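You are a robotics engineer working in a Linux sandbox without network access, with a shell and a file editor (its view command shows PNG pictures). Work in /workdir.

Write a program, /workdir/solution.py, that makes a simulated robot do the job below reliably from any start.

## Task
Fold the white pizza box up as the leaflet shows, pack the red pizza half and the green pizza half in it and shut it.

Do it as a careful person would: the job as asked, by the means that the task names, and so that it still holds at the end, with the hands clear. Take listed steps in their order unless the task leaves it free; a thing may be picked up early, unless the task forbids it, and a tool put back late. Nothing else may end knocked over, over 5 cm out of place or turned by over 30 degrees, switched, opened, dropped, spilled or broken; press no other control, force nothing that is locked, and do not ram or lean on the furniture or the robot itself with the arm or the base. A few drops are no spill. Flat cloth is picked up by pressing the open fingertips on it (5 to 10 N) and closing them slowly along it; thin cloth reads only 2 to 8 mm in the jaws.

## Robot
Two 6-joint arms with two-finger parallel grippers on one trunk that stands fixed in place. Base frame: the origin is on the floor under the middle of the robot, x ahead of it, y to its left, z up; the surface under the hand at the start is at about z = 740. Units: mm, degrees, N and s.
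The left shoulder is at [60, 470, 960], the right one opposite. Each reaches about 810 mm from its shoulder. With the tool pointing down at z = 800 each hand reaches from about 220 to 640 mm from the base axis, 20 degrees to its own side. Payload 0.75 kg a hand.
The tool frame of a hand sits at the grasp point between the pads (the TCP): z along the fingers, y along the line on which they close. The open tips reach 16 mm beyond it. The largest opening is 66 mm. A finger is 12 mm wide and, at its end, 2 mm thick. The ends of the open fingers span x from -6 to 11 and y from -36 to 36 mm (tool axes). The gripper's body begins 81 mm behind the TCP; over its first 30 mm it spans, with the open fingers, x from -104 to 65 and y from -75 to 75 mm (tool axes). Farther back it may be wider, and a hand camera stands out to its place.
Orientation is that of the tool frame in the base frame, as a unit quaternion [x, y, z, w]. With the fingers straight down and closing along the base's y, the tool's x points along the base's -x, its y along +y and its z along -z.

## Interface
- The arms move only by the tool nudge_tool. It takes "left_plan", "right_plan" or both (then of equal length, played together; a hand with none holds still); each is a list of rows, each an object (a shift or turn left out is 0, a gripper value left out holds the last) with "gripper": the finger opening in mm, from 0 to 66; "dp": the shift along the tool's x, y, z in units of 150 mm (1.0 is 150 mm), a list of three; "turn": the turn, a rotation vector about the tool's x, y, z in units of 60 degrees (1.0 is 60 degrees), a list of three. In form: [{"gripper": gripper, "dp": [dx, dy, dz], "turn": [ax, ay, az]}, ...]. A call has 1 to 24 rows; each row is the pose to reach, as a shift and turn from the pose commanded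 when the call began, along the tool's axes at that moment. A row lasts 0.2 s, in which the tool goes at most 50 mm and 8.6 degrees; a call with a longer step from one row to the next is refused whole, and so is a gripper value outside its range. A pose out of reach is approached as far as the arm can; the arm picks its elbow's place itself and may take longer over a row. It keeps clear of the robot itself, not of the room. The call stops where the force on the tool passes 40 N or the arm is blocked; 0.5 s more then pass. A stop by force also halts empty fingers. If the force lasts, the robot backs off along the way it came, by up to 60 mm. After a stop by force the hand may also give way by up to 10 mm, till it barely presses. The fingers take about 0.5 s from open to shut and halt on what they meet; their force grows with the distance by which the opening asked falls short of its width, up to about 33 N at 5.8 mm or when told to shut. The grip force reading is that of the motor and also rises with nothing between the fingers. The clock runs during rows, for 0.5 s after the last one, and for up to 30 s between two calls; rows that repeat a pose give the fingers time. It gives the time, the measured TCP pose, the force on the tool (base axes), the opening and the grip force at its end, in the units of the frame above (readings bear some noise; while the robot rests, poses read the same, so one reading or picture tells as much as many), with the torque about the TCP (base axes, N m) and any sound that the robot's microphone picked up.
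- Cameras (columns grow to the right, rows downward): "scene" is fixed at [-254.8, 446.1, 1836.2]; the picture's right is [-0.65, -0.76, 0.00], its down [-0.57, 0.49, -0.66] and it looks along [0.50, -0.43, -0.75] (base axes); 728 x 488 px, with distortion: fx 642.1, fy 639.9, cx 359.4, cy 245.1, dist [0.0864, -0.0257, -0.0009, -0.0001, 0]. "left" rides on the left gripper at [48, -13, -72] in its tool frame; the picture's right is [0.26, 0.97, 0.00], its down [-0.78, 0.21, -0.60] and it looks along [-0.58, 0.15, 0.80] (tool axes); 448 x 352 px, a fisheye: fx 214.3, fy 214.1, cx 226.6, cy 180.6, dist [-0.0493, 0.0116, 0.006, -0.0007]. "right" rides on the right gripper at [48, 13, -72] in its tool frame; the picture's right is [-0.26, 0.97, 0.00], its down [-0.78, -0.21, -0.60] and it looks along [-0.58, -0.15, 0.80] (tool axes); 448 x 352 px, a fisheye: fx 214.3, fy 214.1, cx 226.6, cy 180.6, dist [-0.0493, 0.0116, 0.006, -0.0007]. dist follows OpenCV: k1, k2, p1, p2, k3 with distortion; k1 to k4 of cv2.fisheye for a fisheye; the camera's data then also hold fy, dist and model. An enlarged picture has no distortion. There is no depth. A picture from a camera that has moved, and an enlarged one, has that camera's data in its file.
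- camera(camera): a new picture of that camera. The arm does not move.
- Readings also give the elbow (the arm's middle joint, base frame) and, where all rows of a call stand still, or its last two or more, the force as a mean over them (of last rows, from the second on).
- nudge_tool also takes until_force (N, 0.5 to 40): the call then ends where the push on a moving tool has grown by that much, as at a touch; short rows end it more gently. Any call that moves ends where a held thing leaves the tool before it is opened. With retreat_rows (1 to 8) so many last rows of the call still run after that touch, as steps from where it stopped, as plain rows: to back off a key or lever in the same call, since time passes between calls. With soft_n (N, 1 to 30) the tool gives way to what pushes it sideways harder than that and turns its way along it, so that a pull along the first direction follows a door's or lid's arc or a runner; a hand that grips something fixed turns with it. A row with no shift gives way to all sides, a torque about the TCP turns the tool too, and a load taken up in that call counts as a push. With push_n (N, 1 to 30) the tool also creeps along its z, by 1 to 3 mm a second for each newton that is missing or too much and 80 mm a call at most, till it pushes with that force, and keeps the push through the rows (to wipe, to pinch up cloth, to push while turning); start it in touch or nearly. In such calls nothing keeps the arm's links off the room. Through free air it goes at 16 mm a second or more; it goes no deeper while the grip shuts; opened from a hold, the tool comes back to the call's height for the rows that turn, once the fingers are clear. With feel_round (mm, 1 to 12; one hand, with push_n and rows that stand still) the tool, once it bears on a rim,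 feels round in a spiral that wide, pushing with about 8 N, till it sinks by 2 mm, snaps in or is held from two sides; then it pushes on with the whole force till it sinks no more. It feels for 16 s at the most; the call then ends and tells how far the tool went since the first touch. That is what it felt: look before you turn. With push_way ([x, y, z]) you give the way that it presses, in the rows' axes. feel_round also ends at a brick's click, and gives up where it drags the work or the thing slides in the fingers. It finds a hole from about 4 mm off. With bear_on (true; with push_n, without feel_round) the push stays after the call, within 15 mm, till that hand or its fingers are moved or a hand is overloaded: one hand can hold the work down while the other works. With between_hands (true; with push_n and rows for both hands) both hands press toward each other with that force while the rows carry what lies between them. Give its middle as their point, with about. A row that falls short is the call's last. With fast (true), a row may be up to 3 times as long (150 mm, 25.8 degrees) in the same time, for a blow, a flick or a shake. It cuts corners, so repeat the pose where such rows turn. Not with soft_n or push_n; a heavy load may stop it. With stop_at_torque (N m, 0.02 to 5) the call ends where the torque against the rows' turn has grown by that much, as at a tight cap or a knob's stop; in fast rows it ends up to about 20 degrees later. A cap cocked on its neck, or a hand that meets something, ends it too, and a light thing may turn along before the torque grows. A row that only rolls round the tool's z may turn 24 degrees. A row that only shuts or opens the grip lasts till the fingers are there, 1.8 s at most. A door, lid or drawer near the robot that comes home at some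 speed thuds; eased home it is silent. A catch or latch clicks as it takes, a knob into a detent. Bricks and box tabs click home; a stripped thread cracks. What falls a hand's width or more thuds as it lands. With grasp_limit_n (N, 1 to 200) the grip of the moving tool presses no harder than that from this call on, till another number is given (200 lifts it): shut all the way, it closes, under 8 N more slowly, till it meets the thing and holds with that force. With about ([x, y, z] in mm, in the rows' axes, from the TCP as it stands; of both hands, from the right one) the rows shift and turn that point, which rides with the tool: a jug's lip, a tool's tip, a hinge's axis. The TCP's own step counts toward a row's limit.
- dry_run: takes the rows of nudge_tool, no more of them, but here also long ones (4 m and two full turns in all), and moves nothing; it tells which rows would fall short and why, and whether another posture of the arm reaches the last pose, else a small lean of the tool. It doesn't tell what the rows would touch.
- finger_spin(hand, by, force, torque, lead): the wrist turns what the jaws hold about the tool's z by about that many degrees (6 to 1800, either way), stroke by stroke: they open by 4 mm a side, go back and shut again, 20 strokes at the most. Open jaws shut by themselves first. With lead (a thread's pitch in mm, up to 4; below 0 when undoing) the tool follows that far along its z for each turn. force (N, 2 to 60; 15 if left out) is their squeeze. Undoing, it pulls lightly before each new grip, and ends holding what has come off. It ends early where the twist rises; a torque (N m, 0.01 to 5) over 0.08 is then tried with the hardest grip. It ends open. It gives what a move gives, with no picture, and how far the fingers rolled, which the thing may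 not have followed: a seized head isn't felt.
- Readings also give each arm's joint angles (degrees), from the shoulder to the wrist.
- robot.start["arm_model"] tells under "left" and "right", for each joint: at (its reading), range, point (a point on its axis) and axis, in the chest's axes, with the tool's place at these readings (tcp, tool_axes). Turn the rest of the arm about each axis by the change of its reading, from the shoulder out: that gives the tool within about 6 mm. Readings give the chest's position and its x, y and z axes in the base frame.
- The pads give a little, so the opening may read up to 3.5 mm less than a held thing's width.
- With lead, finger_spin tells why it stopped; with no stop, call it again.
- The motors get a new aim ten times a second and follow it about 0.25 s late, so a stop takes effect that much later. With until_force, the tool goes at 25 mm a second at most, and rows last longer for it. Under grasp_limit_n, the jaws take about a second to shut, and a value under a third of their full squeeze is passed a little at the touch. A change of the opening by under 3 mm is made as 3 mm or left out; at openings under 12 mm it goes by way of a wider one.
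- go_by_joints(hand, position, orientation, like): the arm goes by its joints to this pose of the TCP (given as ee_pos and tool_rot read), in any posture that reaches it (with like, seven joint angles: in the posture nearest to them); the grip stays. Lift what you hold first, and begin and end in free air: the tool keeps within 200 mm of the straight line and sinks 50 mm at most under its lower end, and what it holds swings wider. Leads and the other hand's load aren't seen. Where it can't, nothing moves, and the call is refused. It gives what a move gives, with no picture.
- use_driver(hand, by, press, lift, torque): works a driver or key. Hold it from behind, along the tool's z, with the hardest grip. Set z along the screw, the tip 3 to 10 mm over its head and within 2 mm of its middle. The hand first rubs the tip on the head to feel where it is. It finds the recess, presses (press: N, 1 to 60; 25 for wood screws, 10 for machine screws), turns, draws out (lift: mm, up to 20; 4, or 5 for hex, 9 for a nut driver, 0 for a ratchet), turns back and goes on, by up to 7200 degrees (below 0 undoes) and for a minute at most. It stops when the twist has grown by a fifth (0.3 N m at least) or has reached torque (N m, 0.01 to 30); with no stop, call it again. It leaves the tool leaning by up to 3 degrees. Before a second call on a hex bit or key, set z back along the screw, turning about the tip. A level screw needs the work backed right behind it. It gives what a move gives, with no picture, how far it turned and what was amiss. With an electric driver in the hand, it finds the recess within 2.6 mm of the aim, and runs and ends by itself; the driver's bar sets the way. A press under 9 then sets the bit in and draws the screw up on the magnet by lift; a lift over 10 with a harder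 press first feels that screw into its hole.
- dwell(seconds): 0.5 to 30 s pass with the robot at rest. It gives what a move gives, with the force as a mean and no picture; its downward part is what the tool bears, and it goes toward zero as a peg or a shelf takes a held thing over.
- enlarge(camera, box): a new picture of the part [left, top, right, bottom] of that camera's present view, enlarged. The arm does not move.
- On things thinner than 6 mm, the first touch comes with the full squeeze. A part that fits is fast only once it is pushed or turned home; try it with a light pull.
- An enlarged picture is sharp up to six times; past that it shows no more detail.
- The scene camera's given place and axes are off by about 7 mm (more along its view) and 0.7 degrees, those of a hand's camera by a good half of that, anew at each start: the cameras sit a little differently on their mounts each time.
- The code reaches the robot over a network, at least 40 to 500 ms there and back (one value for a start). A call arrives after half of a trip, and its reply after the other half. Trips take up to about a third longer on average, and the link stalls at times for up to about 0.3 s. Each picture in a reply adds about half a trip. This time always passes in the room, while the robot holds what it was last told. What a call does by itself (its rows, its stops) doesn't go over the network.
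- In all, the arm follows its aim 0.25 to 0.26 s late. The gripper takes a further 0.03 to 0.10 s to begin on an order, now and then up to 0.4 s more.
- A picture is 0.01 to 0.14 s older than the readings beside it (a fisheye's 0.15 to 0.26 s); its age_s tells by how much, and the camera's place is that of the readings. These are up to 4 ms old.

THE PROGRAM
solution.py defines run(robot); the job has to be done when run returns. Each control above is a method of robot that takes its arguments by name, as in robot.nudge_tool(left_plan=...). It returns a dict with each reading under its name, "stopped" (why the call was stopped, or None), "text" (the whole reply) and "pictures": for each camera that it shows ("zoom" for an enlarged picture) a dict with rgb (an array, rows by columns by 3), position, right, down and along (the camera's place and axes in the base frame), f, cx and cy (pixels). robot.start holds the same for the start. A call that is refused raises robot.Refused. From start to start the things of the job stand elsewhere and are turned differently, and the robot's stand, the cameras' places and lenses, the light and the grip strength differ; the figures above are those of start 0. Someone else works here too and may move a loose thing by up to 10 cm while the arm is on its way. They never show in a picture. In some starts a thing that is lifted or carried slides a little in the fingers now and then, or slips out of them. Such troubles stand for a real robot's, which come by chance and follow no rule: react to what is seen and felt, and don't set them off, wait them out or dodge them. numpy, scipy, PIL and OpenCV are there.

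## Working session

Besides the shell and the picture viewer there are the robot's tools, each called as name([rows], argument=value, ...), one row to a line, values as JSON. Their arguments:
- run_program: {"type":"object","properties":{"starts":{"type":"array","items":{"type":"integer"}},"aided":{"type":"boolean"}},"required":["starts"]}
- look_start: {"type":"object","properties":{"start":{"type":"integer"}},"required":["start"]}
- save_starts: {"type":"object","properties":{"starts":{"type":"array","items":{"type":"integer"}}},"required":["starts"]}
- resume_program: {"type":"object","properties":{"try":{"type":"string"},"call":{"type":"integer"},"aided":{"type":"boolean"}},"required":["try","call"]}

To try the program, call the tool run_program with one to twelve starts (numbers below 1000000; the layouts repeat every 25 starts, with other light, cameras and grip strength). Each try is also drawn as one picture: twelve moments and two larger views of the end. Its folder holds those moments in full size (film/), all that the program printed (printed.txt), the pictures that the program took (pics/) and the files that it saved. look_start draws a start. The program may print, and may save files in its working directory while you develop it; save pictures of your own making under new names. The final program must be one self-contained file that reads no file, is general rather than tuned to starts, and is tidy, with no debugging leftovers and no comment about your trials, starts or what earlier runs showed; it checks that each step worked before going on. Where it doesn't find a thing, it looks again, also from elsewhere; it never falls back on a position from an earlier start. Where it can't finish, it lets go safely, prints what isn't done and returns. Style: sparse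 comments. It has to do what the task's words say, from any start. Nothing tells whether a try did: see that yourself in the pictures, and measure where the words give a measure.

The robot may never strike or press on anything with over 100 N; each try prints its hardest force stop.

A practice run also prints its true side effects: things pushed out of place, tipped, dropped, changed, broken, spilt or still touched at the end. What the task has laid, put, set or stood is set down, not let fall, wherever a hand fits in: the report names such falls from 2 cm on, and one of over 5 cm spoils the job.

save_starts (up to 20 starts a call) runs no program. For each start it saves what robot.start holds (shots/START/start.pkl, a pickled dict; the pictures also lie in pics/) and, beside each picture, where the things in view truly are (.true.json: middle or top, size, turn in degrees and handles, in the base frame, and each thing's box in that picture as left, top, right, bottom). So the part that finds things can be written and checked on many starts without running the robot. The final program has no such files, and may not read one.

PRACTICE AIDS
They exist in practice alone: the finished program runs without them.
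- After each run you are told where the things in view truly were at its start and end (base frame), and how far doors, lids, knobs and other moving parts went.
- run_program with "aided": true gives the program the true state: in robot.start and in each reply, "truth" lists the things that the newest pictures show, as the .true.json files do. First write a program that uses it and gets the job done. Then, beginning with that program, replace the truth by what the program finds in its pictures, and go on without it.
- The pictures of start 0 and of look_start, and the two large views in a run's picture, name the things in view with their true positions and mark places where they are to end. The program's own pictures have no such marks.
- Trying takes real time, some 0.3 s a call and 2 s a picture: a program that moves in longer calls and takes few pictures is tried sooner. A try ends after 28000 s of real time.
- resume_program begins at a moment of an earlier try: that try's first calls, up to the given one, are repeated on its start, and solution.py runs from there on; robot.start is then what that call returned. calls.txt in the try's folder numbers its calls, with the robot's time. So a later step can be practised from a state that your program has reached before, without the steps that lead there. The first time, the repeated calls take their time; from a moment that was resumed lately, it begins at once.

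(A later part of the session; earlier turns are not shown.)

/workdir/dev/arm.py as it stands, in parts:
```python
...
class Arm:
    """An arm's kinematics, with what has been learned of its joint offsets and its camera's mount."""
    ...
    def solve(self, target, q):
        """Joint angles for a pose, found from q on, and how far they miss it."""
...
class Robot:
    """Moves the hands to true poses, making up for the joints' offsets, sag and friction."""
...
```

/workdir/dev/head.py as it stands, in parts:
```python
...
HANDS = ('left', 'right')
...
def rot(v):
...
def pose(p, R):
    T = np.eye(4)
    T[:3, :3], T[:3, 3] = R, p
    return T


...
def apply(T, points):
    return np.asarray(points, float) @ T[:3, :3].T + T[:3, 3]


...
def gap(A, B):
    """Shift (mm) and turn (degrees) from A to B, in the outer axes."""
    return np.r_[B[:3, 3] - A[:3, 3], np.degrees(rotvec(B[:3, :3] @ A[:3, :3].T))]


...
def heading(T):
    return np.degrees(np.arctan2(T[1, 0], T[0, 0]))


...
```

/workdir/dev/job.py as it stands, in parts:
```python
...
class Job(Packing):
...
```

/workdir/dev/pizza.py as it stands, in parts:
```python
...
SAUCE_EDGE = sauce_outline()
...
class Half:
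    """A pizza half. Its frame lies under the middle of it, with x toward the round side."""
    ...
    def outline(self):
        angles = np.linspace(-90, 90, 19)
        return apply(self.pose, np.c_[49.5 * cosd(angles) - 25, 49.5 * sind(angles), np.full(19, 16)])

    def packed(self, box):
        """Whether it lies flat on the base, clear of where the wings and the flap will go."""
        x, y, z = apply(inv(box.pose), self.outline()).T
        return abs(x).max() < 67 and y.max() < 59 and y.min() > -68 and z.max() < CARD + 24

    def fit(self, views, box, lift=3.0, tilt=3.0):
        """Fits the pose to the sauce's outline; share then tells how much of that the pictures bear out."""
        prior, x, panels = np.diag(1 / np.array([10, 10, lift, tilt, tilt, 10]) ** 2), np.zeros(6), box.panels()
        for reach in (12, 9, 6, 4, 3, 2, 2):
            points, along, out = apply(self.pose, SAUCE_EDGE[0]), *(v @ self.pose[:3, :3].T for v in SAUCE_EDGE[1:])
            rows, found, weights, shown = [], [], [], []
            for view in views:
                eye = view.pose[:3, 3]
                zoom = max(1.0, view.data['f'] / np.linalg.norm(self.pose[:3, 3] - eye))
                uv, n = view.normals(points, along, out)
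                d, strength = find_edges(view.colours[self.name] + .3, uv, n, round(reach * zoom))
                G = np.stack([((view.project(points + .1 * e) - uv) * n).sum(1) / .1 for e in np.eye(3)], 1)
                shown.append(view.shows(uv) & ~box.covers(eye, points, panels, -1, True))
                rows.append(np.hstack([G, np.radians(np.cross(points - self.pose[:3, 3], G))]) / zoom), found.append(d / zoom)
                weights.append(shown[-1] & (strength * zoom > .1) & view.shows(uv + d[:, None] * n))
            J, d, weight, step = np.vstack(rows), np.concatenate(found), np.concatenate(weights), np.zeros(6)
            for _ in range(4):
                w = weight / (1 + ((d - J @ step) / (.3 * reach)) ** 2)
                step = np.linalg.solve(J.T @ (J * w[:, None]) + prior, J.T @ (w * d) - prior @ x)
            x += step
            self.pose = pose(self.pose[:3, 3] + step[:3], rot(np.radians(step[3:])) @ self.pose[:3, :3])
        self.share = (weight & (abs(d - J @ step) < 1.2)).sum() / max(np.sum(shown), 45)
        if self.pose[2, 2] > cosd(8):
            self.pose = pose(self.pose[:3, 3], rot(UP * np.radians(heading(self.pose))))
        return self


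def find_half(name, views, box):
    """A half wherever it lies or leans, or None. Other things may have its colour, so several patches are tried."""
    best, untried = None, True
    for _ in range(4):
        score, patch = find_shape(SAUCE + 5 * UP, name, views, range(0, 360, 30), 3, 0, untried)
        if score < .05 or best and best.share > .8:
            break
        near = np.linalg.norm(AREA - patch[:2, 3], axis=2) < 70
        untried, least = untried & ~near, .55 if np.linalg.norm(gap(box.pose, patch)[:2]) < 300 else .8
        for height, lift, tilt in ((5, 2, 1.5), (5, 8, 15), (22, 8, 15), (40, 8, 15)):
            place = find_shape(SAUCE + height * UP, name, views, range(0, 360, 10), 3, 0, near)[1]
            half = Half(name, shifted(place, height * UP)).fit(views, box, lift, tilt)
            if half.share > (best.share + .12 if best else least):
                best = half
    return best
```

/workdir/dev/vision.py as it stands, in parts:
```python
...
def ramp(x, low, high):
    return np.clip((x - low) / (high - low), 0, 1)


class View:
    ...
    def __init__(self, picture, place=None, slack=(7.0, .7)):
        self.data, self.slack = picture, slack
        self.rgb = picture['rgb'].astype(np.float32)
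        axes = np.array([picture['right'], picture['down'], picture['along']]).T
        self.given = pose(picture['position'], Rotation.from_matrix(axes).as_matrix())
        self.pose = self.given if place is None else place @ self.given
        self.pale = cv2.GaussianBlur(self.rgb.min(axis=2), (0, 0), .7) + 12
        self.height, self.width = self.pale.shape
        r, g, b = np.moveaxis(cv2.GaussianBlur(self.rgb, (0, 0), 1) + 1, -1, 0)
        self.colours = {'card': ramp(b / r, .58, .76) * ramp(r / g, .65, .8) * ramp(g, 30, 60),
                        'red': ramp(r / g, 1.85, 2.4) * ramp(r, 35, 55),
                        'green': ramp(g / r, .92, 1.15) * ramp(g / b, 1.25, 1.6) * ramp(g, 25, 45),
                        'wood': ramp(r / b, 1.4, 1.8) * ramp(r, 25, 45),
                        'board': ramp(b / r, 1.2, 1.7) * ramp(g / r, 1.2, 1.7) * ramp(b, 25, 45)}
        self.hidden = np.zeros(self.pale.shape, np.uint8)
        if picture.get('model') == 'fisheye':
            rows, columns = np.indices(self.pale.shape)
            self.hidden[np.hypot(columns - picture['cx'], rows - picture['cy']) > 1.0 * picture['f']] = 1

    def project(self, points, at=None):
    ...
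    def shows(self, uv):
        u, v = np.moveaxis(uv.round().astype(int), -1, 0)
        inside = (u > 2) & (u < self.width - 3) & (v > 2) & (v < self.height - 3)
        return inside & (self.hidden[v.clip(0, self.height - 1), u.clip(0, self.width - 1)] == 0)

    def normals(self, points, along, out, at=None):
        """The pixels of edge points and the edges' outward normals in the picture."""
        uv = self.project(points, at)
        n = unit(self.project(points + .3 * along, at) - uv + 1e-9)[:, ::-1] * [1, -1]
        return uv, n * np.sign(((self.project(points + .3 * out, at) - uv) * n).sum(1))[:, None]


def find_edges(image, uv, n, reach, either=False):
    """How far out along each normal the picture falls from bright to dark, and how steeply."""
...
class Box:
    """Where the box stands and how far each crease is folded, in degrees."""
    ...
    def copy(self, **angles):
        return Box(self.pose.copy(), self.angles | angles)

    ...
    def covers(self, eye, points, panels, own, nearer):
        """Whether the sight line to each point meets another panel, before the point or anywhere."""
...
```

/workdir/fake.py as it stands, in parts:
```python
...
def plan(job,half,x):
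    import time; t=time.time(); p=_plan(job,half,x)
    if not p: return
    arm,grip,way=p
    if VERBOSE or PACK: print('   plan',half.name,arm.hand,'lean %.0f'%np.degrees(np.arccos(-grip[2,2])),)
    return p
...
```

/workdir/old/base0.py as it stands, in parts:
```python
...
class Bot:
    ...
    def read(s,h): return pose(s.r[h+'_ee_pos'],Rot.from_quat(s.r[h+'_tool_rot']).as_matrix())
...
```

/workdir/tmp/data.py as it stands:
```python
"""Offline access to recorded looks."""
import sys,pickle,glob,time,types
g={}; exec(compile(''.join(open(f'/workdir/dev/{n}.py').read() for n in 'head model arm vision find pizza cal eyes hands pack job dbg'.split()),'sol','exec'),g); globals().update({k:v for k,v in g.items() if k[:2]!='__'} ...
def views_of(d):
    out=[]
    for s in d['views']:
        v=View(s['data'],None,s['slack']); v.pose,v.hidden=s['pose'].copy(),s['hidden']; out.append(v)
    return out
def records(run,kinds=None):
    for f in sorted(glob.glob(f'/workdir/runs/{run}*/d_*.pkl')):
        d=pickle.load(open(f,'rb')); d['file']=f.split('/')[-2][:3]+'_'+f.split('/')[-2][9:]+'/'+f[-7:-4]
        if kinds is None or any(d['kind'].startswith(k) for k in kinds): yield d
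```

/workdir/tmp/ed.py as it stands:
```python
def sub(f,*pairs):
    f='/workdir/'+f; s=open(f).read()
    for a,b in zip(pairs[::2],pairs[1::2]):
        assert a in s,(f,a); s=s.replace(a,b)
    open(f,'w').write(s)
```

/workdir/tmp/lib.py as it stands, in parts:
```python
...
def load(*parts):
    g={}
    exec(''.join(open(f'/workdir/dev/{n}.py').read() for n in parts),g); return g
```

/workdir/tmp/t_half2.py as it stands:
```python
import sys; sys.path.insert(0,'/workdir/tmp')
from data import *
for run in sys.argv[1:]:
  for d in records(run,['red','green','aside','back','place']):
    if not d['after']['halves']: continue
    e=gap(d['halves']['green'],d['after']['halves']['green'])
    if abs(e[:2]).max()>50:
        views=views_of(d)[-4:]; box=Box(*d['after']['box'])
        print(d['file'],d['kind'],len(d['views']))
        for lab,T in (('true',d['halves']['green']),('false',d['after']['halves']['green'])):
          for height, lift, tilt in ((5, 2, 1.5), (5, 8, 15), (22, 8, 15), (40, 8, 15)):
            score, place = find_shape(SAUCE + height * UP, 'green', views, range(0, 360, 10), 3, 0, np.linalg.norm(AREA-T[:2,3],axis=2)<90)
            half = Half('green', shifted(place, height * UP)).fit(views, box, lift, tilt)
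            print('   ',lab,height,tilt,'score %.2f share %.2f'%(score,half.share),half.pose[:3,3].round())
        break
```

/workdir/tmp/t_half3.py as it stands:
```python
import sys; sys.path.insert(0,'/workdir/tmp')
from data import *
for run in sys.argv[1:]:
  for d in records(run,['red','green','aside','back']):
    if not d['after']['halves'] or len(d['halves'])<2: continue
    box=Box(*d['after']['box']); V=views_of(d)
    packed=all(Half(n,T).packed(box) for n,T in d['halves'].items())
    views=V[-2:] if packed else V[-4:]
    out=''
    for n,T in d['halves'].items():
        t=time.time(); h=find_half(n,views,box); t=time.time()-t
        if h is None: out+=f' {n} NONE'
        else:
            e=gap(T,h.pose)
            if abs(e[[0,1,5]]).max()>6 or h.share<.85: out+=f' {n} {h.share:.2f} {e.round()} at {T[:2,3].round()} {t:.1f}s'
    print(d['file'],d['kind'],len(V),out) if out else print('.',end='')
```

```bash
cd /workdir && cat tmp/a.txt; cat > tmp/t_half4.py <<'E'
import sys; sys.path.insert(0,'/workdir/tmp')
from data import *
rows=[]
for a in sys.argv[1:]:
    run,n=a.split('/')
    for d in records(run):
        if int(d['file'][-3:])==int(n):
            views=views_of(d)[-4:]; box=Box(*d['after']['box']); h=find_half('red',views,box); row=[]
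            for v in views:
                c=v.project(h.pose[:3,3]).round().astype(int)
                def crop(im): return cv2.resize(cv2.getRectSubPix(im,(100,80),tuple(map(float,c))),None,fx=3,fy=3,interpolation=cv2.INTER_NEAREST)
                A=crop(v.data['rgb'][...,::-1].copy()); B=cv2.cvtColor(crop(np.uint8(v.colours['red']*255)),cv2.COLOR_GRAY2BGR)
                for u in v.project(apply(h.pose,SAUCE_EDGE[0])):
                    p=tuple(int(x) for x in (u-c+[50,40])*3); cv2.circle(B,p,1,(0,255,0) if v.shows(u) else (255,0,0))
                row.append(np.vstack([A,B]))
            rows.append(np.hstack(row))
cv2.imwrite('/workdir/tmp/m.png',np.vstack(rows))
E
OMP_NUM_THREADS=1 python3 tmp/t_half4.py 075_start319/56 075_start300/43
```

```text
.....081_315/052 back 4  red 0.81 [-0. -0. -3. -0.  0.  0.] at [563.  96.] 0.6s
.............................................................
```

View /workdir/tmp/m.png

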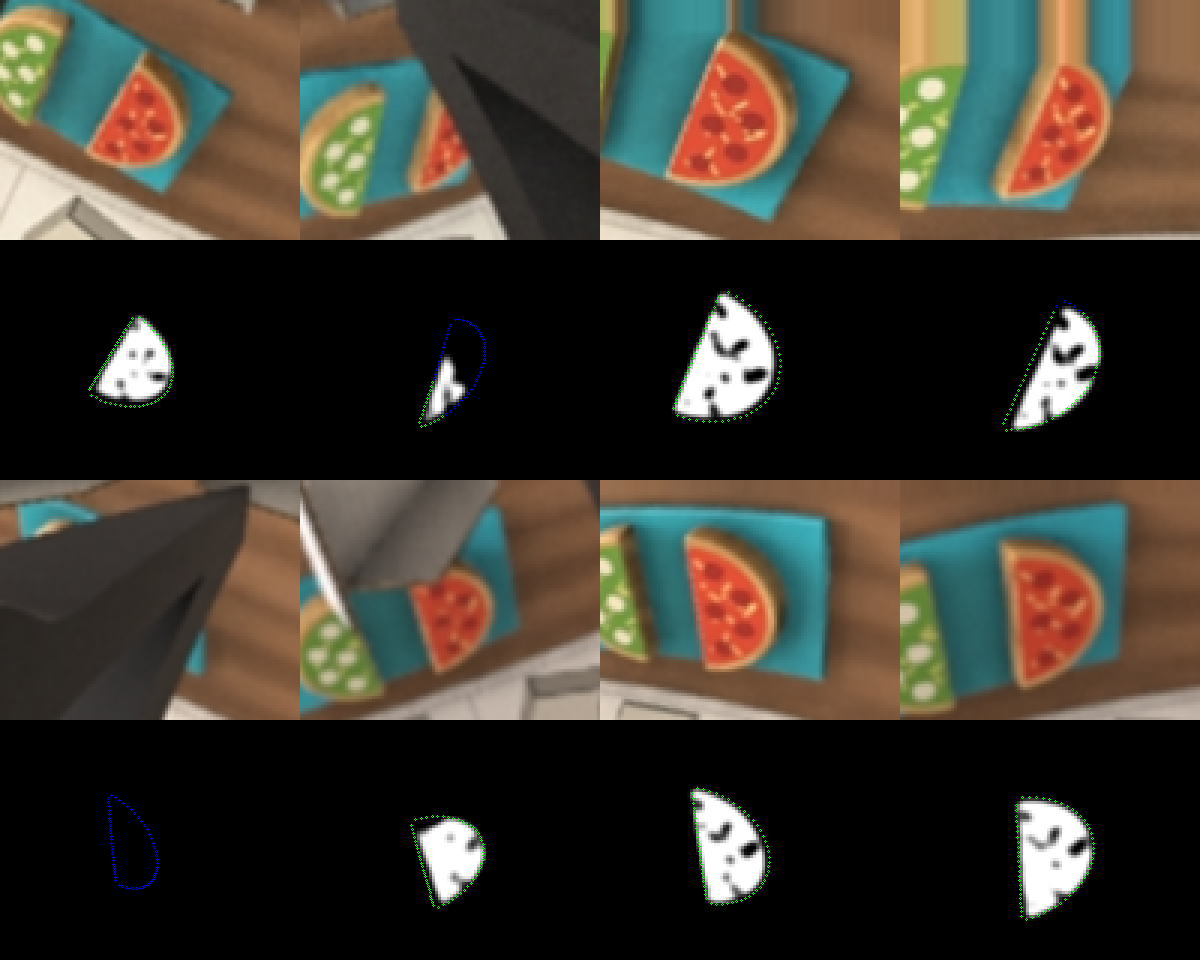

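```bash
cd /workdir && python3 - <<'E'
import sys; sys.path.insert(0,'tmp')
from ed import sub
s=open('dev/pizza.py').read()
a=s.index('    def fit(self'); b=s.index('        self.share = (weight')
s=s[:a]+'''    def fit(self, views, box, lift=3.0, tilt=3.0):
        """Fits the pose, and a small shift of each picture, to the sauce's outline; share tells how much of it is borne out."""
        prior = np.diag(1 / np.r_[10, 10, lift, tilt, tilt, 10, [1.0, 1.0] * len(views)] ** 2)
        x, panels = np.zeros(len(prior)), box.panels()
        for reach in (12, 9, 6, 4, 3, 2, 2):
            points, along, out = apply(self.pose, SAUCE_EDGE[0]), *(v @ self.pose[:3, :3].T for v in SAUCE_EDGE[1:])
            rows, found, weights, shown = [], [], [], []
            for view, own, shift in zip(views, np.eye(len(views)), x[6:].reshape(-1, 2)):
                eye = view.pose[:3, 3]
                zoom = max(1.0, view.data['f'] / np.linalg.norm(self.pose[:3, 3] - eye))
                uv, n = view.normals(points, along, out)
                G = np.stack([((view.project(points + .1 * e) - uv) * n).sum(1) / .1 / zoom for e in np.eye(3)], 1)
                uv += shift * zoom
                d, strength = find_edges(view.colours[self.name] + .3, uv, n, round(reach * zoom))
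                shown.append(view.shows(uv) & ~box.covers(eye, points, panels, -1, True))
                rows.append(np.hstack([G, np.radians(np.cross(points - self.pose[:3, 3], G)), np.kron(own, n)])), found.append(d / zoom)
                weights.append(shown[-1] & (strength * zoom > .1) & view.shows(uv + d[:, None] * n))
            J, d, weight, step = np.vstack(rows), np.concatenate(found), np.concatenate(weights), np.zeros(len(x))
            for _ in range(4):
                w = weight / (1 + ((d - J @ step) / (.3 * reach)) ** 2)
                step = np.linalg.solve(J.T @ (J * w[:, None]) + prior, J.T @ (w * d) - prior @ x)
            x += step
            self.pose = pose(self.pose[:3, 3] + step[:3], rot(np.radians(step[3:6])) @ self.pose[:3, :3])
'''+s[b:]
open('dev/pizza.py','w').write(s)
sub('dev/vision.py',"ramp(r / g, 1.85, 2.4)","ramp(r / g, 1.85, 2.4)")
E
OMP_NUM_THREADS=1 python3 tmp/t_half2.py 081_start315 081_start316; (OMP_NUM_THREADS=1 python3 tmp/t_half3.py 081 > tmp/a.txt &) ; OMP_NUM_THREADS=1 python3 tmp/t_half3.py 075 07[6-9] 080 068 > tmp/b.txt; sleep 15; cat tmp/a.txt tmp/b.txt
```

```text
081_315/052 back 4
    true 5 1.5 score 0.60 share 0.99 [550.   7. 746.]
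    true 5 15 score 0.60 share 0.99 [549.   6. 747.]
    true 22 15 score 0.42 share 1.00 [547.   6. 749.]
    true 40 15 score 0.30 share 0.71 [531.  -5. 765.]
    false 5 1.5 score 0.59 share 0.42 [ 410. -472.  746.]
    false 5 15 score 0.59 share 0.48 [ 411. -460.  748.]
    false 22 15 score 0.77 share 0.44 [ 409. -462.  763.]
    false 40 15 score 0.65 share 0.62 [ 384. -440.  764.]
081_316/060 red 4
    true 5 1.5 score 0.64 share 0.96 [557.  -6. 748.]
    true 5 15 score 0.64 share 0.96 [556.  -7. 750.]
    true 22 15 score 0.42 share 0.96 [556.  -7. 751.]
    true 40 15 score 0.31 share 0.65 [542.   1. 765.]
    false 5 1.5 score 0.65 share 0.57 [ 425. -475.  745.]
    false 5 15 score 0.65 share 0.55 [ 430. -471.  746.]
    false 22 15 score 0.62 share 0.50 [ 433. -430.  763.]
    false 40 15 score 0.58 share 0.65 [ 440. -451.  785.]
........................075_319/058 red 4  red 0.84 [-2.  0.  0. -0. -0.  0.] at [540.  32.] 0.6s
075_319/060 red 4  red 0.83 [-3. -2. -0. -0. -0.  1.] at [479.  28.] 0.6s
.......................Traceback (most recent call last):
  File "/workdir/tmp/t_half3.py", line 11, in <module>
    t=time.time(); h=find_half(n,views,box); t=time.time()-t
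                     ~~~~~~~~~^^^^^^^^^^^^^
  File "sol", line 873, in find_half
  File "sol", line 725, in find_shape
  File "sol", line 719, in from_above
AttributeError: 'float' object has no attribute 'astype'
```

```bash
cd /workdir && cat tmp/a.txt; python3 - <<'E'
import sys; sys.path.insert(0,'tmp')
from ed import sub
sub('dev/pizza.py',"< 300 else .8","< 300 else .72")
E
cat > tmp/t_half5.py <<'E'
import sys; sys.path.insert(0,'/workdir/tmp')
from data import *
for run in sys.argv[1:]:
  for d in records(run,['red','back']):
    if not d['after']['halves'] or len(d['halves'])<2 or len(d['views'])<4: continue
    box=Box(*d['after']['box']); views=views_of(d)[-4:]
    out=''
    for n,T in d['halves'].items():
        for v in views:
            m=np.zeros(v.pale.shape,np.uint8); cv2.fillConvexPoly(m,cv2.convexHull(v.project(Half(n,T).outline()).round().astype(np.int32)),1)
            v.colours[n]=v.colours[n]*(1-cv2.dilate(m,np.ones((15,15))))
        h=find_half(n,views,box)
        if h: out+=f' {n} {h.share:.2f} at {h.pose[:3,3].round()}'
    print(d['file'],d['kind'],out) if out else print('.',end='')
E
(OMP_NUM_THREADS=1 python3 tmp/t_half5.py 081 > tmp/a.txt &) ; OMP_NUM_THREADS=1 python3 tmp/t_half5.py 075 068 > tmp/b.txt; sleep 20; cat tmp/a.txt tmp/b.txt
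```

```text
.............................................................................................
```

```bash
cd /workdir && cat tmp/a.txt; echo; cat runs/081_start321/printed.txt | tail -30; cat dev/arm.py
```

```text
...................................................................
first [ 7. 13.  1.] gauge [-5.  3. -0.] box 346 -17 4 near 371 edge 196 board 540 (545)
5 place  ; 8 sideL =93 fearL=-40 bearL=-40 ; 11 sideR =93 fearR=-35 bearR=-37 ; 14 bearR =93 ; 17 fearR =93 ; 20 bearL sideL=84 =90 ; 23 fearL =90 ;    stop 274 fold_front:1530 row 4 (left hand): the held thing left the tool; the co
27 front =90 top=90 inner=90 c2  ![-3.1  0.3  0.9] top:80>90 inner:98>90; 29 top =90 c2  ![-3.   0.4  0.8]; 31 place   ![-3.3  0.2  1.1]; 34 wingL =91 ; 37 wingR =87 ; 39 place  ; 42 wingR =92 ; 45 flap =55 [-4.  2.  2.]  ![-3.1  0.4  0.7]; 48 back =42 ; 50 place  ; 53 red  [ 3.  2. -0.] ; 55 aside  s0.59 [34.  2. -1.] ;    stop 587 pack:1398 row 12 (left hand): the held thing left the tool; the c
green: stopped in row 12 (left hand): the held thing left the tool; the commanded pose is now the measured one
57 green  [34.  2. -1.] [ 187.   51. -135.] ; green: the green half is not where it was
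59 green  [34.  1. -1.] [ 149.   88. -136.] ; 62 green  [-3. -5. -0.] [34.  3. -0.] [ 117.   90. -132.] ; 65 green  [-9. -4.  6.] [35.  7. -1.] [-30.   4.  -6.] ; 67 place   ![-3.2  0.9  0.7]; 70 lid back=88 =96 flap=84 ; The box is folded, packed and shut.


# ---------------------------------------------------------------- the arms
TIP = np.array([3.4, 0.0, 16.5])                        # middle of the shut fingertips, tool axes
FRICTION = np.array([.29, .58, .36, .13, .10, .27])     # degrees by which each joint trails its aim
SAG = np.array([0, .135, .135, 0, 0, 0])                # degrees per N m of the arm's own weight
GIVE = np.array([.55, .27, .25, .6, .25, 3.0])          # degrees per N m of a load


def block(x, y, z):
    return np.array([(a, b, c) for a in x for b in y for c in z], float)


def hand_parts(width, side):
    """Convex hulls that cover the gripper, in tool axes."""
    finger = np.vstack([block((-1.6, 8.4), (0, 2.5), [16.5]), block((-25, 19), (5.5, 25), [-40]),
                        block((-27, 30), (7, 26), (-48, -60)), block((-20, 20), (7, 26), [-78])])
    finger[:, 1] += width / 2
    return [finger, finger * [1, -1, 1], block((-22, 22), (-75, 75), (-76, -106)),
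            block((38, 66), (-13 * side - 14, -13 * side + 14), (-71, -95)), block((-36, 32), (-24, 24), (-100, -215)),
            np.vstack([block((-62, -100), (-23, 23), [-100]), block((-30, -114), (-23, 23), (-118, -142))])]


class Arm:
    """An arm's kinematics, with what has been learned of its joint offsets and its camera's mount."""

    def __init__(self, hand, start):
        model = start['arm_model'][hand]
        self.hand, self.side = hand, 1 if hand == 'left' else -1
        self.used = [k for k, axis in enumerate(model['axis']) if np.any(axis)]
        chest = pose(start['chest position'], np.array(start['chest axes']).T)
        self.zero = np.array(model['at'])[self.used]
        self.limits = np.array(model['range'])[self.used]
        self.points = apply(chest, np.array(model['point'])[self.used])
        self.axes = unit(np.array(model['axis'])[self.used] @ chest[:3, :3].T)
        self.tool = chest @ pose(model['tcp'], Rotation.from_matrix(np.array(model['tool_axes']).T).as_matrix())
        self.offsets, self.base, self.mount, self.bias = np.zeros(6), np.zeros(3), np.zeros(6), np.zeros(6)
        self.update(start)
        self.aim, self.goal, self.push, self.trim = self.read, self.read, np.zeros(3), np.zeros(3)

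    def update(self, reply):
        self.read = pose(reply[self.hand + '_ee_pos'], Rotation.from_quat(reply[self.hand + '_tool_rot']).as_matrix())
        self.q = np.array(reply[self.hand + '_joint angles'])[self.used]
        self.width = reply[self.hand + '_width']
        self.force = np.array(reply[self.hand + '_force'])
        self.torque = np.array(reply[self.hand + '_torque'])

    def forward(self, q):
        """The tool's pose, each joint's axis and a point on it."""
        R, p = np.eye(3), np.zeros(3)
        axes, points = [], []
        for angle, axis, point in zip(np.radians(q - self.zero), self.axes, self.points):
            axes.append(R @ axis)
            points.append(R @ point + p)
            R = R @ rot(axis * angle)
            p = points[-1] - R @ point
        return pose(p, R) @ self.tool, np.array(axes), np.array(points)

    def jacobian(self, q):
        T, axes, points = self.forward(q)
        return T, np.vstack([np.cross(axes, T[:3, 3] - points).T * np.pi / 180, axes.T])

    def solve(self, target, q):
        """Joint angles for a pose, found from q on, and how far they miss it."""
        weight = np.array([1, 1, 1, 4, 4, 4.0])
        for _ in range(40):
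            T, J = self.jacobian(q)
            miss, J = gap(T, target) * weight, J * weight[:, None]
            step = np.linalg.solve(J.T @ J + .02 * np.eye(6), J.T @ miss)
            if abs(step).max() < .01:
                break
            q = np.clip(q + step * min(1, 12 / abs(step).max()), *self.limits.T)
        return q, np.linalg.norm(miss)

    def joints_for(self, target, q):
        """The joint readings at which the tool truly is at the target."""
        q, miss = self.solve(shifted(target, -self.base - self.trim), q + self.offsets)
        return q - self.offsets, miss

    def spans(self, target):
        """Whether the arm's length and the shoulder's range let the wrist get to where this pose needs it."""
        x, y, z = apply(target, [0, 0, -200]) - self.points[1]
        return np.linalg.norm([x, y, z]) < 596 and np.hypot(np.hypot(x, y) - 301, min(z - 53, 0)) < 298

    def follows(self, poses, bend=12):
        """Whether the arm can pass through the poses with its wrist bent at least so far."""
        q = posture(self, poses[0])
        for target in poses:
            q, miss = self.joints_for(target, q)
            if miss > 1 or q[4] < bend:
                return False
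        return True

    def error(self, q):
        """The map from where the tool is read to where it is."""
        return shifted(self.forward(q + self.offsets)[0], self.base + self.trim) @ inv(self.forward(q)[0])

    def sag(self, q):
        T, axes, points = self.forward(q)
        loads = [(8, 1, .4 * points[1] + .6 * points[2]), (7, 2, .45 * points[2] + .55 * points[4]),
                 (8, 5, apply(T, [-10, 0, -120]))]
        torque = [sum(w * axes[j] @ np.cross(at - points[j], UP) for w, k, at in loads if k >= j) for j in range(6)]
        return SAG * torque / 1000 + self.bias

    def strain(self, q, push):
        """How far the joints' aims must lie ahead for the fingertips to push with that force."""
        T, axes, points = self.forward(q)
        return GIVE * (np.cross(axes, apply(T, TIP) - points) @ push) / 1000

    @property
    def true(self):
        return self.error(self.q) @ self.read

    @property
    def tip(self):
        return apply(self.true, TIP)

    def parts(self, q=None, width=None):
        """Convex hulls that cover the gripper and the links, in the base frame."""
        T, _, points = self.forward((self.q if q is None else q) + self.offsets)
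        hulls = [apply(T, part) for part in hand_parts(self.width if width is None else width, self.side)]
        cube = block((-1, 1), (-1, 1), (-1, 1))
        for a, b, radius in ((1, 2, 42), (2, 4, 32)):
            hulls.append(np.vstack([points[a] + radius * cube, points[b] + radius * cube]))
        return [hull + self.base for hull in hulls]


def tool_at(point, R, finger=0.0):
    """The tool's pose that puts a fingertip (so far along the tool's y from the middle) at a point."""
    return pose(point - R @ (TIP + [0, finger, 0]), R)


class Robot:
    """Moves the hands to true poses, making up for the joints' offsets, sag and friction."""

    def __init__(self, robot):
        self.robot = robot
        self.arms = {hand: Arm(hand, robot.start) for hand in HANDS}
        self.left, self.right = self.arms.values()
        self.heard, self.carrying, self.astray = '', False, True

    def call(self, name, **arguments):
        try:
            reply = self.last = getattr(self.robot, name)(**arguments)
        except self.robot.Refused as reason:
            raise Retry(f'{name} was refused: {reason}') from None
        if 'left_ee_pos' in reply:
            for arm in self.arms.values():
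                arm.update(reply)
        self.heard += str(reply.get('heard', ''))
        return reply

    def other(self, arm):
        return self.right if arm is self.left else self.left

    def swing(self, arm, target):
        """A long way through free air; it also makes the commanded pose known again."""
        q, _ = arm.joints_for(target, posture(arm, target))
        aim = arm.forward(q + arm.sag(q))[0]
        self.call('go_by_joints', hand=arm.hand, position=aim[:3, 3].tolist(), like=np.insert(q, 2, 0).tolist(),
                  orientation=Rotation.from_matrix(aim[:3, :3]).as_quat().tolist())
        arm.aim, arm.goal = aim, target

    def aims(self, arm, rows):
        """Poses to command so that the tool passes through the given ones with the given pushes."""
        q = arm.solve(arm.read, arm.q)[0]
        last = q + arm.strain(q, arm.push)
        way = np.clip((arm.solve(arm.aim, q)[0] - last - arm.sag(q)) / FRICTION, -1, 1)
        aims = []
        for target, push in rows:
            q, miss = arm.joints_for(target, q)
            if miss > 3 or q[4] < 4:
                raise Retry(f'the {arm.hand} hand does not reach {target[:3, 3].round()}')
            ahead = q + arm.strain(q, push)
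            way, last = np.clip(way + (ahead - last) / .07, -1, 1), ahead
            aims.append(arm.forward(ahead + arm.sag(q) + FRICTION * way)[0])
        return aims

    def move(self, paths, grip=None, step=30.0, rest=0, **options):
        """Takes each arm of paths through its poses, or pairs of pose and push on the fingertips."""
        paths = {arm: [p if isinstance(p, tuple) else (p, np.zeros(3)) for p in (path if isinstance(path, list) else [path])]
                 for arm, path in paths.items()}
        rows = {arm: [(arm.goal, arm.push)] for arm in paths}
        for k in range(max(map(len, paths.values()))):
            legs = {arm: (*rows[arm][-1], *path[min(k, len(path) - 1)]) for arm, path in paths.items()}
            gaps = np.array([np.r_[gap(A, B), b - a] for A, a, B, b in legs.values()])
            count = int((np.linalg.norm(gaps.reshape(-1, 3, 3), axis=2) / [step, 5.5, 4]).max()) + 1
            for arm, (A, a, B, b) in legs.items():
                rows[arm] += [(blend(A, B, t), a + (b - a) * t) for t in np.arange(1, count + 1) / count]
        self.play({arm: rows[arm][1:] + rows[arm][-1:] * rest for arm in paths}, grip or {}, options)

    def play(self, rows, grip, options):
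        """Commands the rows, in as many calls as it takes."""
        steps, last = [], {arm: arm.aim for arm in rows}
        for k, aims in enumerate(zip(*(self.aims(arm, path) for arm, path in rows.items()))):
            gaps = np.reshape([gap(A, B) for A, B in zip(last.values(), aims)], (-1, 2, 3))
            count = int((np.linalg.norm(gaps, axis=2) / [48, 8.2]).max()) + 1
            steps += [(k, {arm: blend(last[arm], B, (n + 1) / count) for arm, B in zip(rows, aims)}) for n in range(count)]
            last = steps[-1][1]
        for first in range(0, len(steps), 24):
            batch, plans = steps[first:first + 24], {}
            for arm in rows:
                moves = [inv(arm.aim) @ aims[arm] for _, aims in batch]
                plan = [{'dp': (D[:3, 3] / 150).tolist(), 'turn': (np.degrees(rotvec(D[:3, :3])) / 60).tolist()} for D in moves]
                if arm in grip:
                    plan[0]['gripper'] = float(grip[arm])
                plans[arm.hand + '_plan'] = plan
            reply = self.call('nudge_tool', **plans, **options)
            stopped, short = reply['stopped'], re.search(r'(\w+) hand out of reach.*?row (\d+).*', reply['text'])
            if stopped:
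                self.take_stock()
                if self.carrying or 'held thing' not in stopped:
                    raise Retry(stopped)
                # Card that gives way between the fingers reads as a lost hold: take up the pushes again and go on.
                k = batch[min(len(batch), max([1, *map(int, re.findall(r'row (\d+)', stopped))])) - 1][0]
                return self.play({arm: [path[max(k - 1, 0)]] * 3 + path[k:] for arm, path in rows.items()}, grip, options)
            k, aims = batch[min(int(short[2]), len(batch)) - 1 if short else -1]
            for arm in rows:
                arm.aim, (arm.goal, arm.push) = aims[arm], rows[arm][k]
            if short:
                self.astray = True
                raise Retry(short[0])

    def take_stock(self):
        """Takes the hands to be commanded to where they are, as they are after a stop."""
        self.astray = True
        for arm in self.arms.values():
            arm.aim, arm.goal, arm.push = arm.forward(arm.q + arm.sag(arm.q))[0], arm.true, np.zeros(3)

    def reach(self, paths, grip=None, within=1.2, **options):
        """A move through free air that is corrected till the fingertips are where they should be."""
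        for _ in range(4):
            before = {arm: arm.q for arm in paths}
            self.move(paths, grip, **options)
            for arm in paths:
                q = arm.solve(arm.read, arm.q)[0]
                wanted = arm.joints_for(arm.goal, q)[0]
                gain = np.where(abs(q - before[arm]) > .15, .5, .35) * [1, 1, 1, .5, 1, .5]
                arm.bias = np.clip(arm.bias + gain * np.clip(wanted - q, -.4, .4), -1.5, 1.5)
            paths, grip = {arm: arm.goal for arm in paths if np.linalg.norm(arm.tip - apply(arm.goal, TIP)) > within}, None
            if not paths:
                break


def posture(arm, target):
    """A first guess of the joint angles for a pose, with the elbow up and the wrist bent downward."""
    wrist = apply(target, [0, 0, -200]) - arm.points[1]
    q = np.array([-arm.side * np.degrees(np.arctan2(wrist[1], wrist[0])), 20, 100, 0, 50, 0])
    guesses = [arm.solve(target, q + [0, 0, 0, 0, 0, roll]) for roll in (0, -100, 100)]
    return min(guesses, key=lambda g: g[1] + 5 * (g[0][4] < 0) + abs(g[0][5]) / 100)[0]
```

```bash
cd /workdir && cat > tmp/jobof.py <<'E'
import sys; sys.path.insert(0,'/workdir/tmp')
from data import *
def job_of(ck):
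    run,n=ck.split('/'); s=pickle.load(open(glob.glob(f'/workdir/runs/{run}*/ck_{n}.pkl')[0],'rb'))
    job=Job.__new__(Job); bot=Robot.__new__(Robot); bot.arms={}
    for h in HANDS: a=Arm.__new__(Arm); a.__dict__=s['arms'][h]; bot.arms[h]=a
    bot.left,bot.right=bot.arms.values(); job.bot=bot; job.left,job.right=bot.left,bot.right
    job.box=Box(*s['box']); job.halves={n:Half(n,T) for n,T in s['halves'].items()}; job.tries=Counter(s['tries']); job.board,job.edge,job.locked=s['board'],s.get('edge',0),s['locked']
    return job
E
cat > tmp/t_p.py <<'E'
import sys; sys.path.insert(0,'/workdir/tmp')
from jobof import *
for ck in sys.argv[1:]:
    job=job_of(ck); h=job.halves['green' if job.halves['red'].packed(job.box) else 'red']
    print(ck,job.box.pose[:2,3],h.pose[:3,3],heading(h.pose))
    t=time.time(); p=job.plan(h,-37 if h.name=='green' else 5); print(time.time()-t)
    if p:
        arm,grip,way=p; print(arm.hand,(way[0]@grip)[:3,2],(way[-1]@grip)[:3,2],[gap(job.box.pose,T)[[0,1,2,5]].round() for T in way])
E
OMP_NUM_THREADS=1 python3 tmp/t_p.py 081_start321/55 081_start321/57 081_start321/59 081_start321/62; python3 tmp/log.py 081_start321 green | tail -70 | cut -c1-220
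```

```text
081_start321/55 [332.    9.4] [603.6  63.9 749.5] -87.51587141210193
0.11122727394104004
left [ 0.5 -0.1 -0.9] [-0.2 -0.5 -0.8] [array([272.,  55.,  10., -88.]), array([272.,  55.,  57., -88.]), array([233.,  47.,  57., -99.]), array([ 194.,   40.,   57., -111.]), array([ 156.,   33.,   57., -122.]), array([ 117.,   26.,   57., -134.]), array([  79.,   19.,   57., -145.]), array([  40.,   12.,   57., -157.]), array([   2.,    5.,   57., -168.]), array([-37.,  -2.,  57., 180.]), array([-37.,  -2.,   6., 180.])]
081_start321/57 [332.2   9.6] [519.1  60.6 747.4] -134.8854247235564
0.0720221996307373
left [ 0.  -0.2 -1. ] [-0.2 -0.2 -1. ] [array([ 187.,   51.,    7., -135.]), array([ 187.,   51.,   57., -135.]), array([ 159.,   44.,   57., -141.]), array([ 131.,   38.,   57., -146.]), array([ 103.,   31.,   57., -152.]), array([  75.,   24.,   57., -157.]), array([  47.,   18.,   57., -163.]), array([  19.,   11.,   57., -169.]), array([  -9.,    5.,   57., -174.]), array([-37.,  -2.,  57., 180.]), array([-37.,  -2.,   6., 180.])]
081_start321/59 [332.5   9.4] [481.8  97.3 742.3] -136.10350602758973
0.0840604305267334
081_start321/62 [329.7   4.4] [446.3  94.7 742.9] -132.1693899141316
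0.041350603103637695
left [ 0.1  0.1 -1. ] [-0.2  0.  -1. ] [array([ 117.,   90.,    3., -132.]), array([ 117.,   90.,   57., -132.]), array([  97.,   79.,   57., -115.]), array([ 78.,  67.,  57., -99.]), array([ 59.,  56.,  57., -82.]), array([ 40.,  44.,  57., -66.]), array([ 21.,  33.,  57., -49.]), array([  1.,  21.,  57., -33.]), array([-18.,  10.,  57., -16.]), array([-37.,  -2.,  57.,  -0.]), array([-37.,  -2.,   6.,   0.])]
589 hover:1000     | l tip 158 30 174 err -4 -2 -2 P 0 0 0 F -1 -0 -5 w53 | r tip -1 -264 203 err 1 0 -0 P 0 0 0 F 4 2 3 w66 || 2 -1 
590 hover:1001     | l tip -41 78 215 err -2 -2 -0 P 0 0 0 F 6 -7 0 w53 | r tip -42 -170 213 err -2 0 -2 P 0 0 0 F -3 -6 -2 w66 || 2 -1 
591 withdraw:1013  | l tip -38 80 215 err 1 0 0 P 0 0 0 F -3 2 -4 w66 | r tip -40 -171 214 err 0 -1 -1 P 0 0 0 F 0 -0 -4 w66 || 2 -1 
594 withdraw:1018  | l tip -39 79 215 err 0 -1 -0 P 0 0 0 F -4 8 -2 w66 | r tip -40 -169 215 err 0 1 0 P 0 0 0 F -1 0 -4 w66 || 2 -1 
597 hover:1001     | l tip 151 96 238 err 3 1 -2 P 0 0 0 F -6 8 -1 w66 | r tip 147 -158 239 err -0 -3 -1 P 0 0 0 F -6 -5 -1 w66 || 2 -1 
598 withdraw:1013  | l tip 149 94 238 err 1 -1 -2 P 0 0 0 F 4 -3 -1 w66 | r tip 148 -157 239 err 0 -2 -1 P 0 0 0 F -5 -5 -1 w66 || 2 -1 
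601 hover:1001     | r tip -1 -264 203 err 1 1 3 P 0 0 0 F 5 4 0 w66 || 2 -1 
602 hover:1001     | l tip 173 63 177 err 1 0 0 P 0 0 0 F -15 12 -4 w66 || 2 -1 
603 pack:1384      | l tip 190 49 60 err 3 -1 4 P 0 0 0 F -13 12 1 w66 || 2 -1 
604 pack:1384      | l tip 188 47 55 err -0 -3 -2 P 0 0 0 F 16 -15 -3 w66 || 2 -1 
605 pack:1384      | l tip 190 49 56 err 2 -1 -0 P 0 0 0 F 11 -11 -2 w66 || 2 -1 
606 pack:1384      | l tip 188 49 57 err 0 -1 1 P 0 0 0 F -5 4 -4 w66 || 2 -1 
608 hover:1000     | l tip 175 64 175 err 2 1 -2 P 0 0 0 F -0 0 -5 w66 | r tip -1 -264 200 err 1 1 0 P 0 0 0 F 1 1 4 w66 || 2 -1 
609 hover:1001     | l tip -38 78 218 err 2 -2 3 P 0 0 0 F 6 -8 1 w66 | r tip -39 -171 215 err 1 -1 0 P 0 0 0 F -3 -6 -2 w66 || 2 -1 
610 withdraw:1013  | l tip -38 79 217 err 2 -1 2 P 0 0 0 F 2 -2 3 w66 | r tip -39 -169 216 err 1 1 1 P 0 0 0 F 4 6 0 w66 || 2 -1 
613 hover:1001     | l tip 148 98 242 err 1 3 2 P 0 0 0 F -6 7 -0 w66 | r tip 149 -157 239 err 1 -3 -1 P 0 0 0 F -5 -5 -0 w66 || 2 -1 
614 withdraw:1013  | l tip 147 96 242 err -0 -0 2 P 0 0 0 F -6 7 -1 w66 | r tip 149 -156 239 err 2 -1 -1 P 0 0 0 F -3 -5 -1 w66 || 2 -1 
617 hover:1001     | r tip -1 -265 202 err 2 -1 2 P 0 0 0 F 6 5 0 w66 || 2 -1 
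618 hover:1001     | l tip 151 88 179 err 0 1 3 P 0 0 0 F -10 8 -3 w66 || 2 -1 
619 pack:1384      | l tip 153 87 53 err 2 0 4 P 0 0 0 F 1 -2 3 w66 || 2 -1 
620 pack:1384      | l tip 150 86 52 err -0 -1 3 P 0 0 0 F -6 5 1 w66 || 2 -1 
621 pack:1384      | l tip 150 86 50 err -0 -0 1 P 0 0 0 F -9 7 2 w66 || 2 -1 
623 pack:1387      | l tip 154 88 32 err 4 -0 5 P 0 0 0 F 1 -2 3 w66 || 2 -1 
624 pack:1387      | l tip 152 86 29 err 2 -2 2 P 0 0 0 F 2 -1 3 w66 || 2 -1 
625 pack:1387      | l tip 151 87 28 err 1 -2 1 P 0 0 0 F 5 -5 -2 w66 || 2 -1 
626 pack:1387      | l tip 149 88 27 err -0 -1 -0 P 0 0 0 F 6 -6 -3 w66 || 2 -1 
627 pack:1388      | l tip 148 90 4 err -1 2 -1 P 0 0 0 F -3 3 4 w66 || 2 -1 
628 pack:1391      | l tip 149 90 5 err -1 1 -1 P 0 0 0 F -7 5 2 w66 || 2 -1 
629 pack:1391      | l tip 149 89 5 err -1 1 -0 P 0 0 0 F -8 7 3 w66 || 2 -1 
630 pack:1392      | l tip 149 90 2 err -1 1 -3 P 0 0 -3 F -7 6 4 w66 || 2 -1 
631 pack:1394      | l tip 149 90 2 err -0 1 -3 P 0 0 -3 F 3 -3 -0 w49 || 2 -1 
632 pack:1398      | l tip 116 88 20 err -1 1 -2 P 0 0 0 F 8 -7 -4 w49 || 1 -2 
634 pack:1402      | l tip 115 88 20 err -2 1 -2 P 0 0 0 F -1 1 -4 w49 || 1 -2 
635 pack:1402      | l tip 116 86 21 err -1 -0 -1 P 0 0 0 F 1 -1 -5 w49 || 1 -2 
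636 pack:1402      | l tip 118 86 22 err 1 -1 -0 P 0 0 0 F 4 -4 -5 w49 || 1 -3 
637 pack:1402      | l tip 118 88 22 err 1 1 -0 P 0 0 0 F -1 2 -3 w49 || 1 -3 
638 pack:1403      | l tip 115 87 2 err -1 0 -2 P 0 0 -2 F 1 -1 3 w49 || -0 -4 
639 pack:1411      | l tip 116 86 3 err -1 -1 -1 P 0 0 0 F 4 -3 -4 w54 || -1 -6 
640 pack:1412      | l tip 117 88 26 err 1 2 -3 P 0 0 0 F 0 -0 -5 w54 || -1 -6 
641 hover:1000     | l tip 115 86 172 err -2 -0 -4 P 0 0 0 F -0 0 -5 w54 | r tip -2 -265 200 err 1 -0 -0 P 0 0 0 F 3 -1 4 w66 || -1 -6 
642 hover:1001     | l tip -41 81 216 err -1 1 1 P 0 0 0 F 4 -5 0 w54 | r tip -40 -169 215 err 0 1 0 P 0 0 0 F -3 -6 -2 w66 || -1 -6 
643 withdraw:1013  | l tip -41 81 216 err -1 1 1 P 0 0 0 F -4 7 -1 w66 | r tip -40 -169 217 err 0 1 2 P 0 0 0 F 5 6 -0 w66 || -1 -6 
646 hover:1001     | l tip 151 104 241 err 1 2 1 P 0 0 0 F -5 6 -1 w66 | r tip 153 -150 239 err 2 -2 -1 P 0 0 0 F -6 -6 -1 w66 || 2 -1 
647 withdraw:1013  | l tip 149 102 240 err -0 0 0 P 0 0 0 F 3 -2 3 w66 | r tip 153 -149 239 err 1 -1 -1 P 0 0 0 F 5 6 -1 w66 || 2 -1 
650 hover:1001     | r tip 2 -259 202 err -0 1 2 P 0 0 0 F 6 5 -0 w66 || 2 -1 
651 hover:1001    
652 hover:1001     | l tip 114 90 176 err -2 -1 1 P 0 0 0 F -11 10 -2 w66 || 2 -1 
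653 pack:1384      | l tip 117 91 55 err 1 -0 4 P 0 0 0 F 2 -1 4 w66 || 2 -1 
654 pack:1384      | l tip 116 92 52 err -0 1 0 P 0 0 0 F -9 10 1 w66 || 2 -1 
656 pack:1387      | l tip 119 90 30 err -0 -1 1 P 0 0 0 F -9 9 2 w66 || 3 -1 
657 pack:1387      | l tip 120 91 28 err 1 -0 -0 P 0 0 0 F -9 10 2 w66 || 2 -1 
658 pack:1388      | l tip 124 91 13 err 5 -0 6 P 0 0 0 F 1 -0 5 w65 || -2 -5 
659 pack:1391      | l tip 124 91 11 err 5 -0 5 P 0 0 0 F 4 -3 6 w65 || -3 -5 
660 pack:1391      | l tip 122 91 11 err 3 0 4 P 0 0 0 F -1 2 5 w66 || -4 -5 
661 pack:1391      | l tip 122 91 10 err 3 0 4 P 0 0 0 F 1 1 7 w65 || -4 -5 
662 pack:1391      | l tip 122 91 10 err 3 0 3 P 0 0 0 F -2 6 9 w65 || -4 -6 
663 pack:1392      | l tip 119 92 7 err 0 1 -0 P 0 0 -3 F -3 6 10 w65 || -6 -7 
664 pack:1394      | l tip 115 90 3 err -4 -1 -4 P 0 0 -3 F -4 6 9 w50 || -7 -6 
665 pack:1398     
666 pack:1398      | l tip -43 -2 52 err -6 -0 -8 P 0 0 0 F 8 -14 -4 w50 || -8 -5 
668 pack:1402      | l tip -38 -2 24 err -1 0 -3 P 0 0 0 F 1 -1 2 w50 || -8 -5 
669 pack:1402      | l tip -38 -2 24 err -1 0 -4 P 0 0 0 F 4 -4 -3 w50 || -8 -5 
670 pack:1402      | l tip -38 -2 23 err -1 0 -4 P 0 0 0 F 5 -8 -4 w50 || -8 -5 
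671 pack:1402      | l tip -38 -1 22 err -2 1 -5 P 0 0 0 F 4 -8 -4 w50 || -8 -5 
672 pack:1403      | l tip -38 -2 8 err -1 0 -1 P 0 0 -2 F 0 -1 3 w50 || -8 -5 
673 pack:1411      | l tip -38 -2 9 err -2 0 -0 P 0 0 0 F 0 -1 -3 w55 || -8 -5 
674 pack:1412      | l tip -40 -0 29 err -3 2 -6 P 0 0 0 F -1 1 -5 w55 || -8 -5 
675 hover:1000     | l tip -38 -0 170 err -2 2 -5 P 0 0 0 F -1 -1 -4 w55 | r tip 1 -260 199 err -1 -1 -1 P 0 0 0 F -4 -4 -2 w66 || -8 -5 
676 hover:1001     | l tip -43 79 213 err -2 -1 -2 P 0 0 0 F 4 -8 2 w55 | r tip -40 -170 215 err -1 -0 -0 P 0 0 0 F -1 -4 -1 w66 || -8 -5 
677 withdraw:1013  | l tip -43 80 213 err -2 -0 -2 P 0 0 0 F 4 -9 1 w66 | r tip -39 -171 215 err 0 -1 -0 P 0 0 0 F 0 2 -2 w66 || -8 -5 
```

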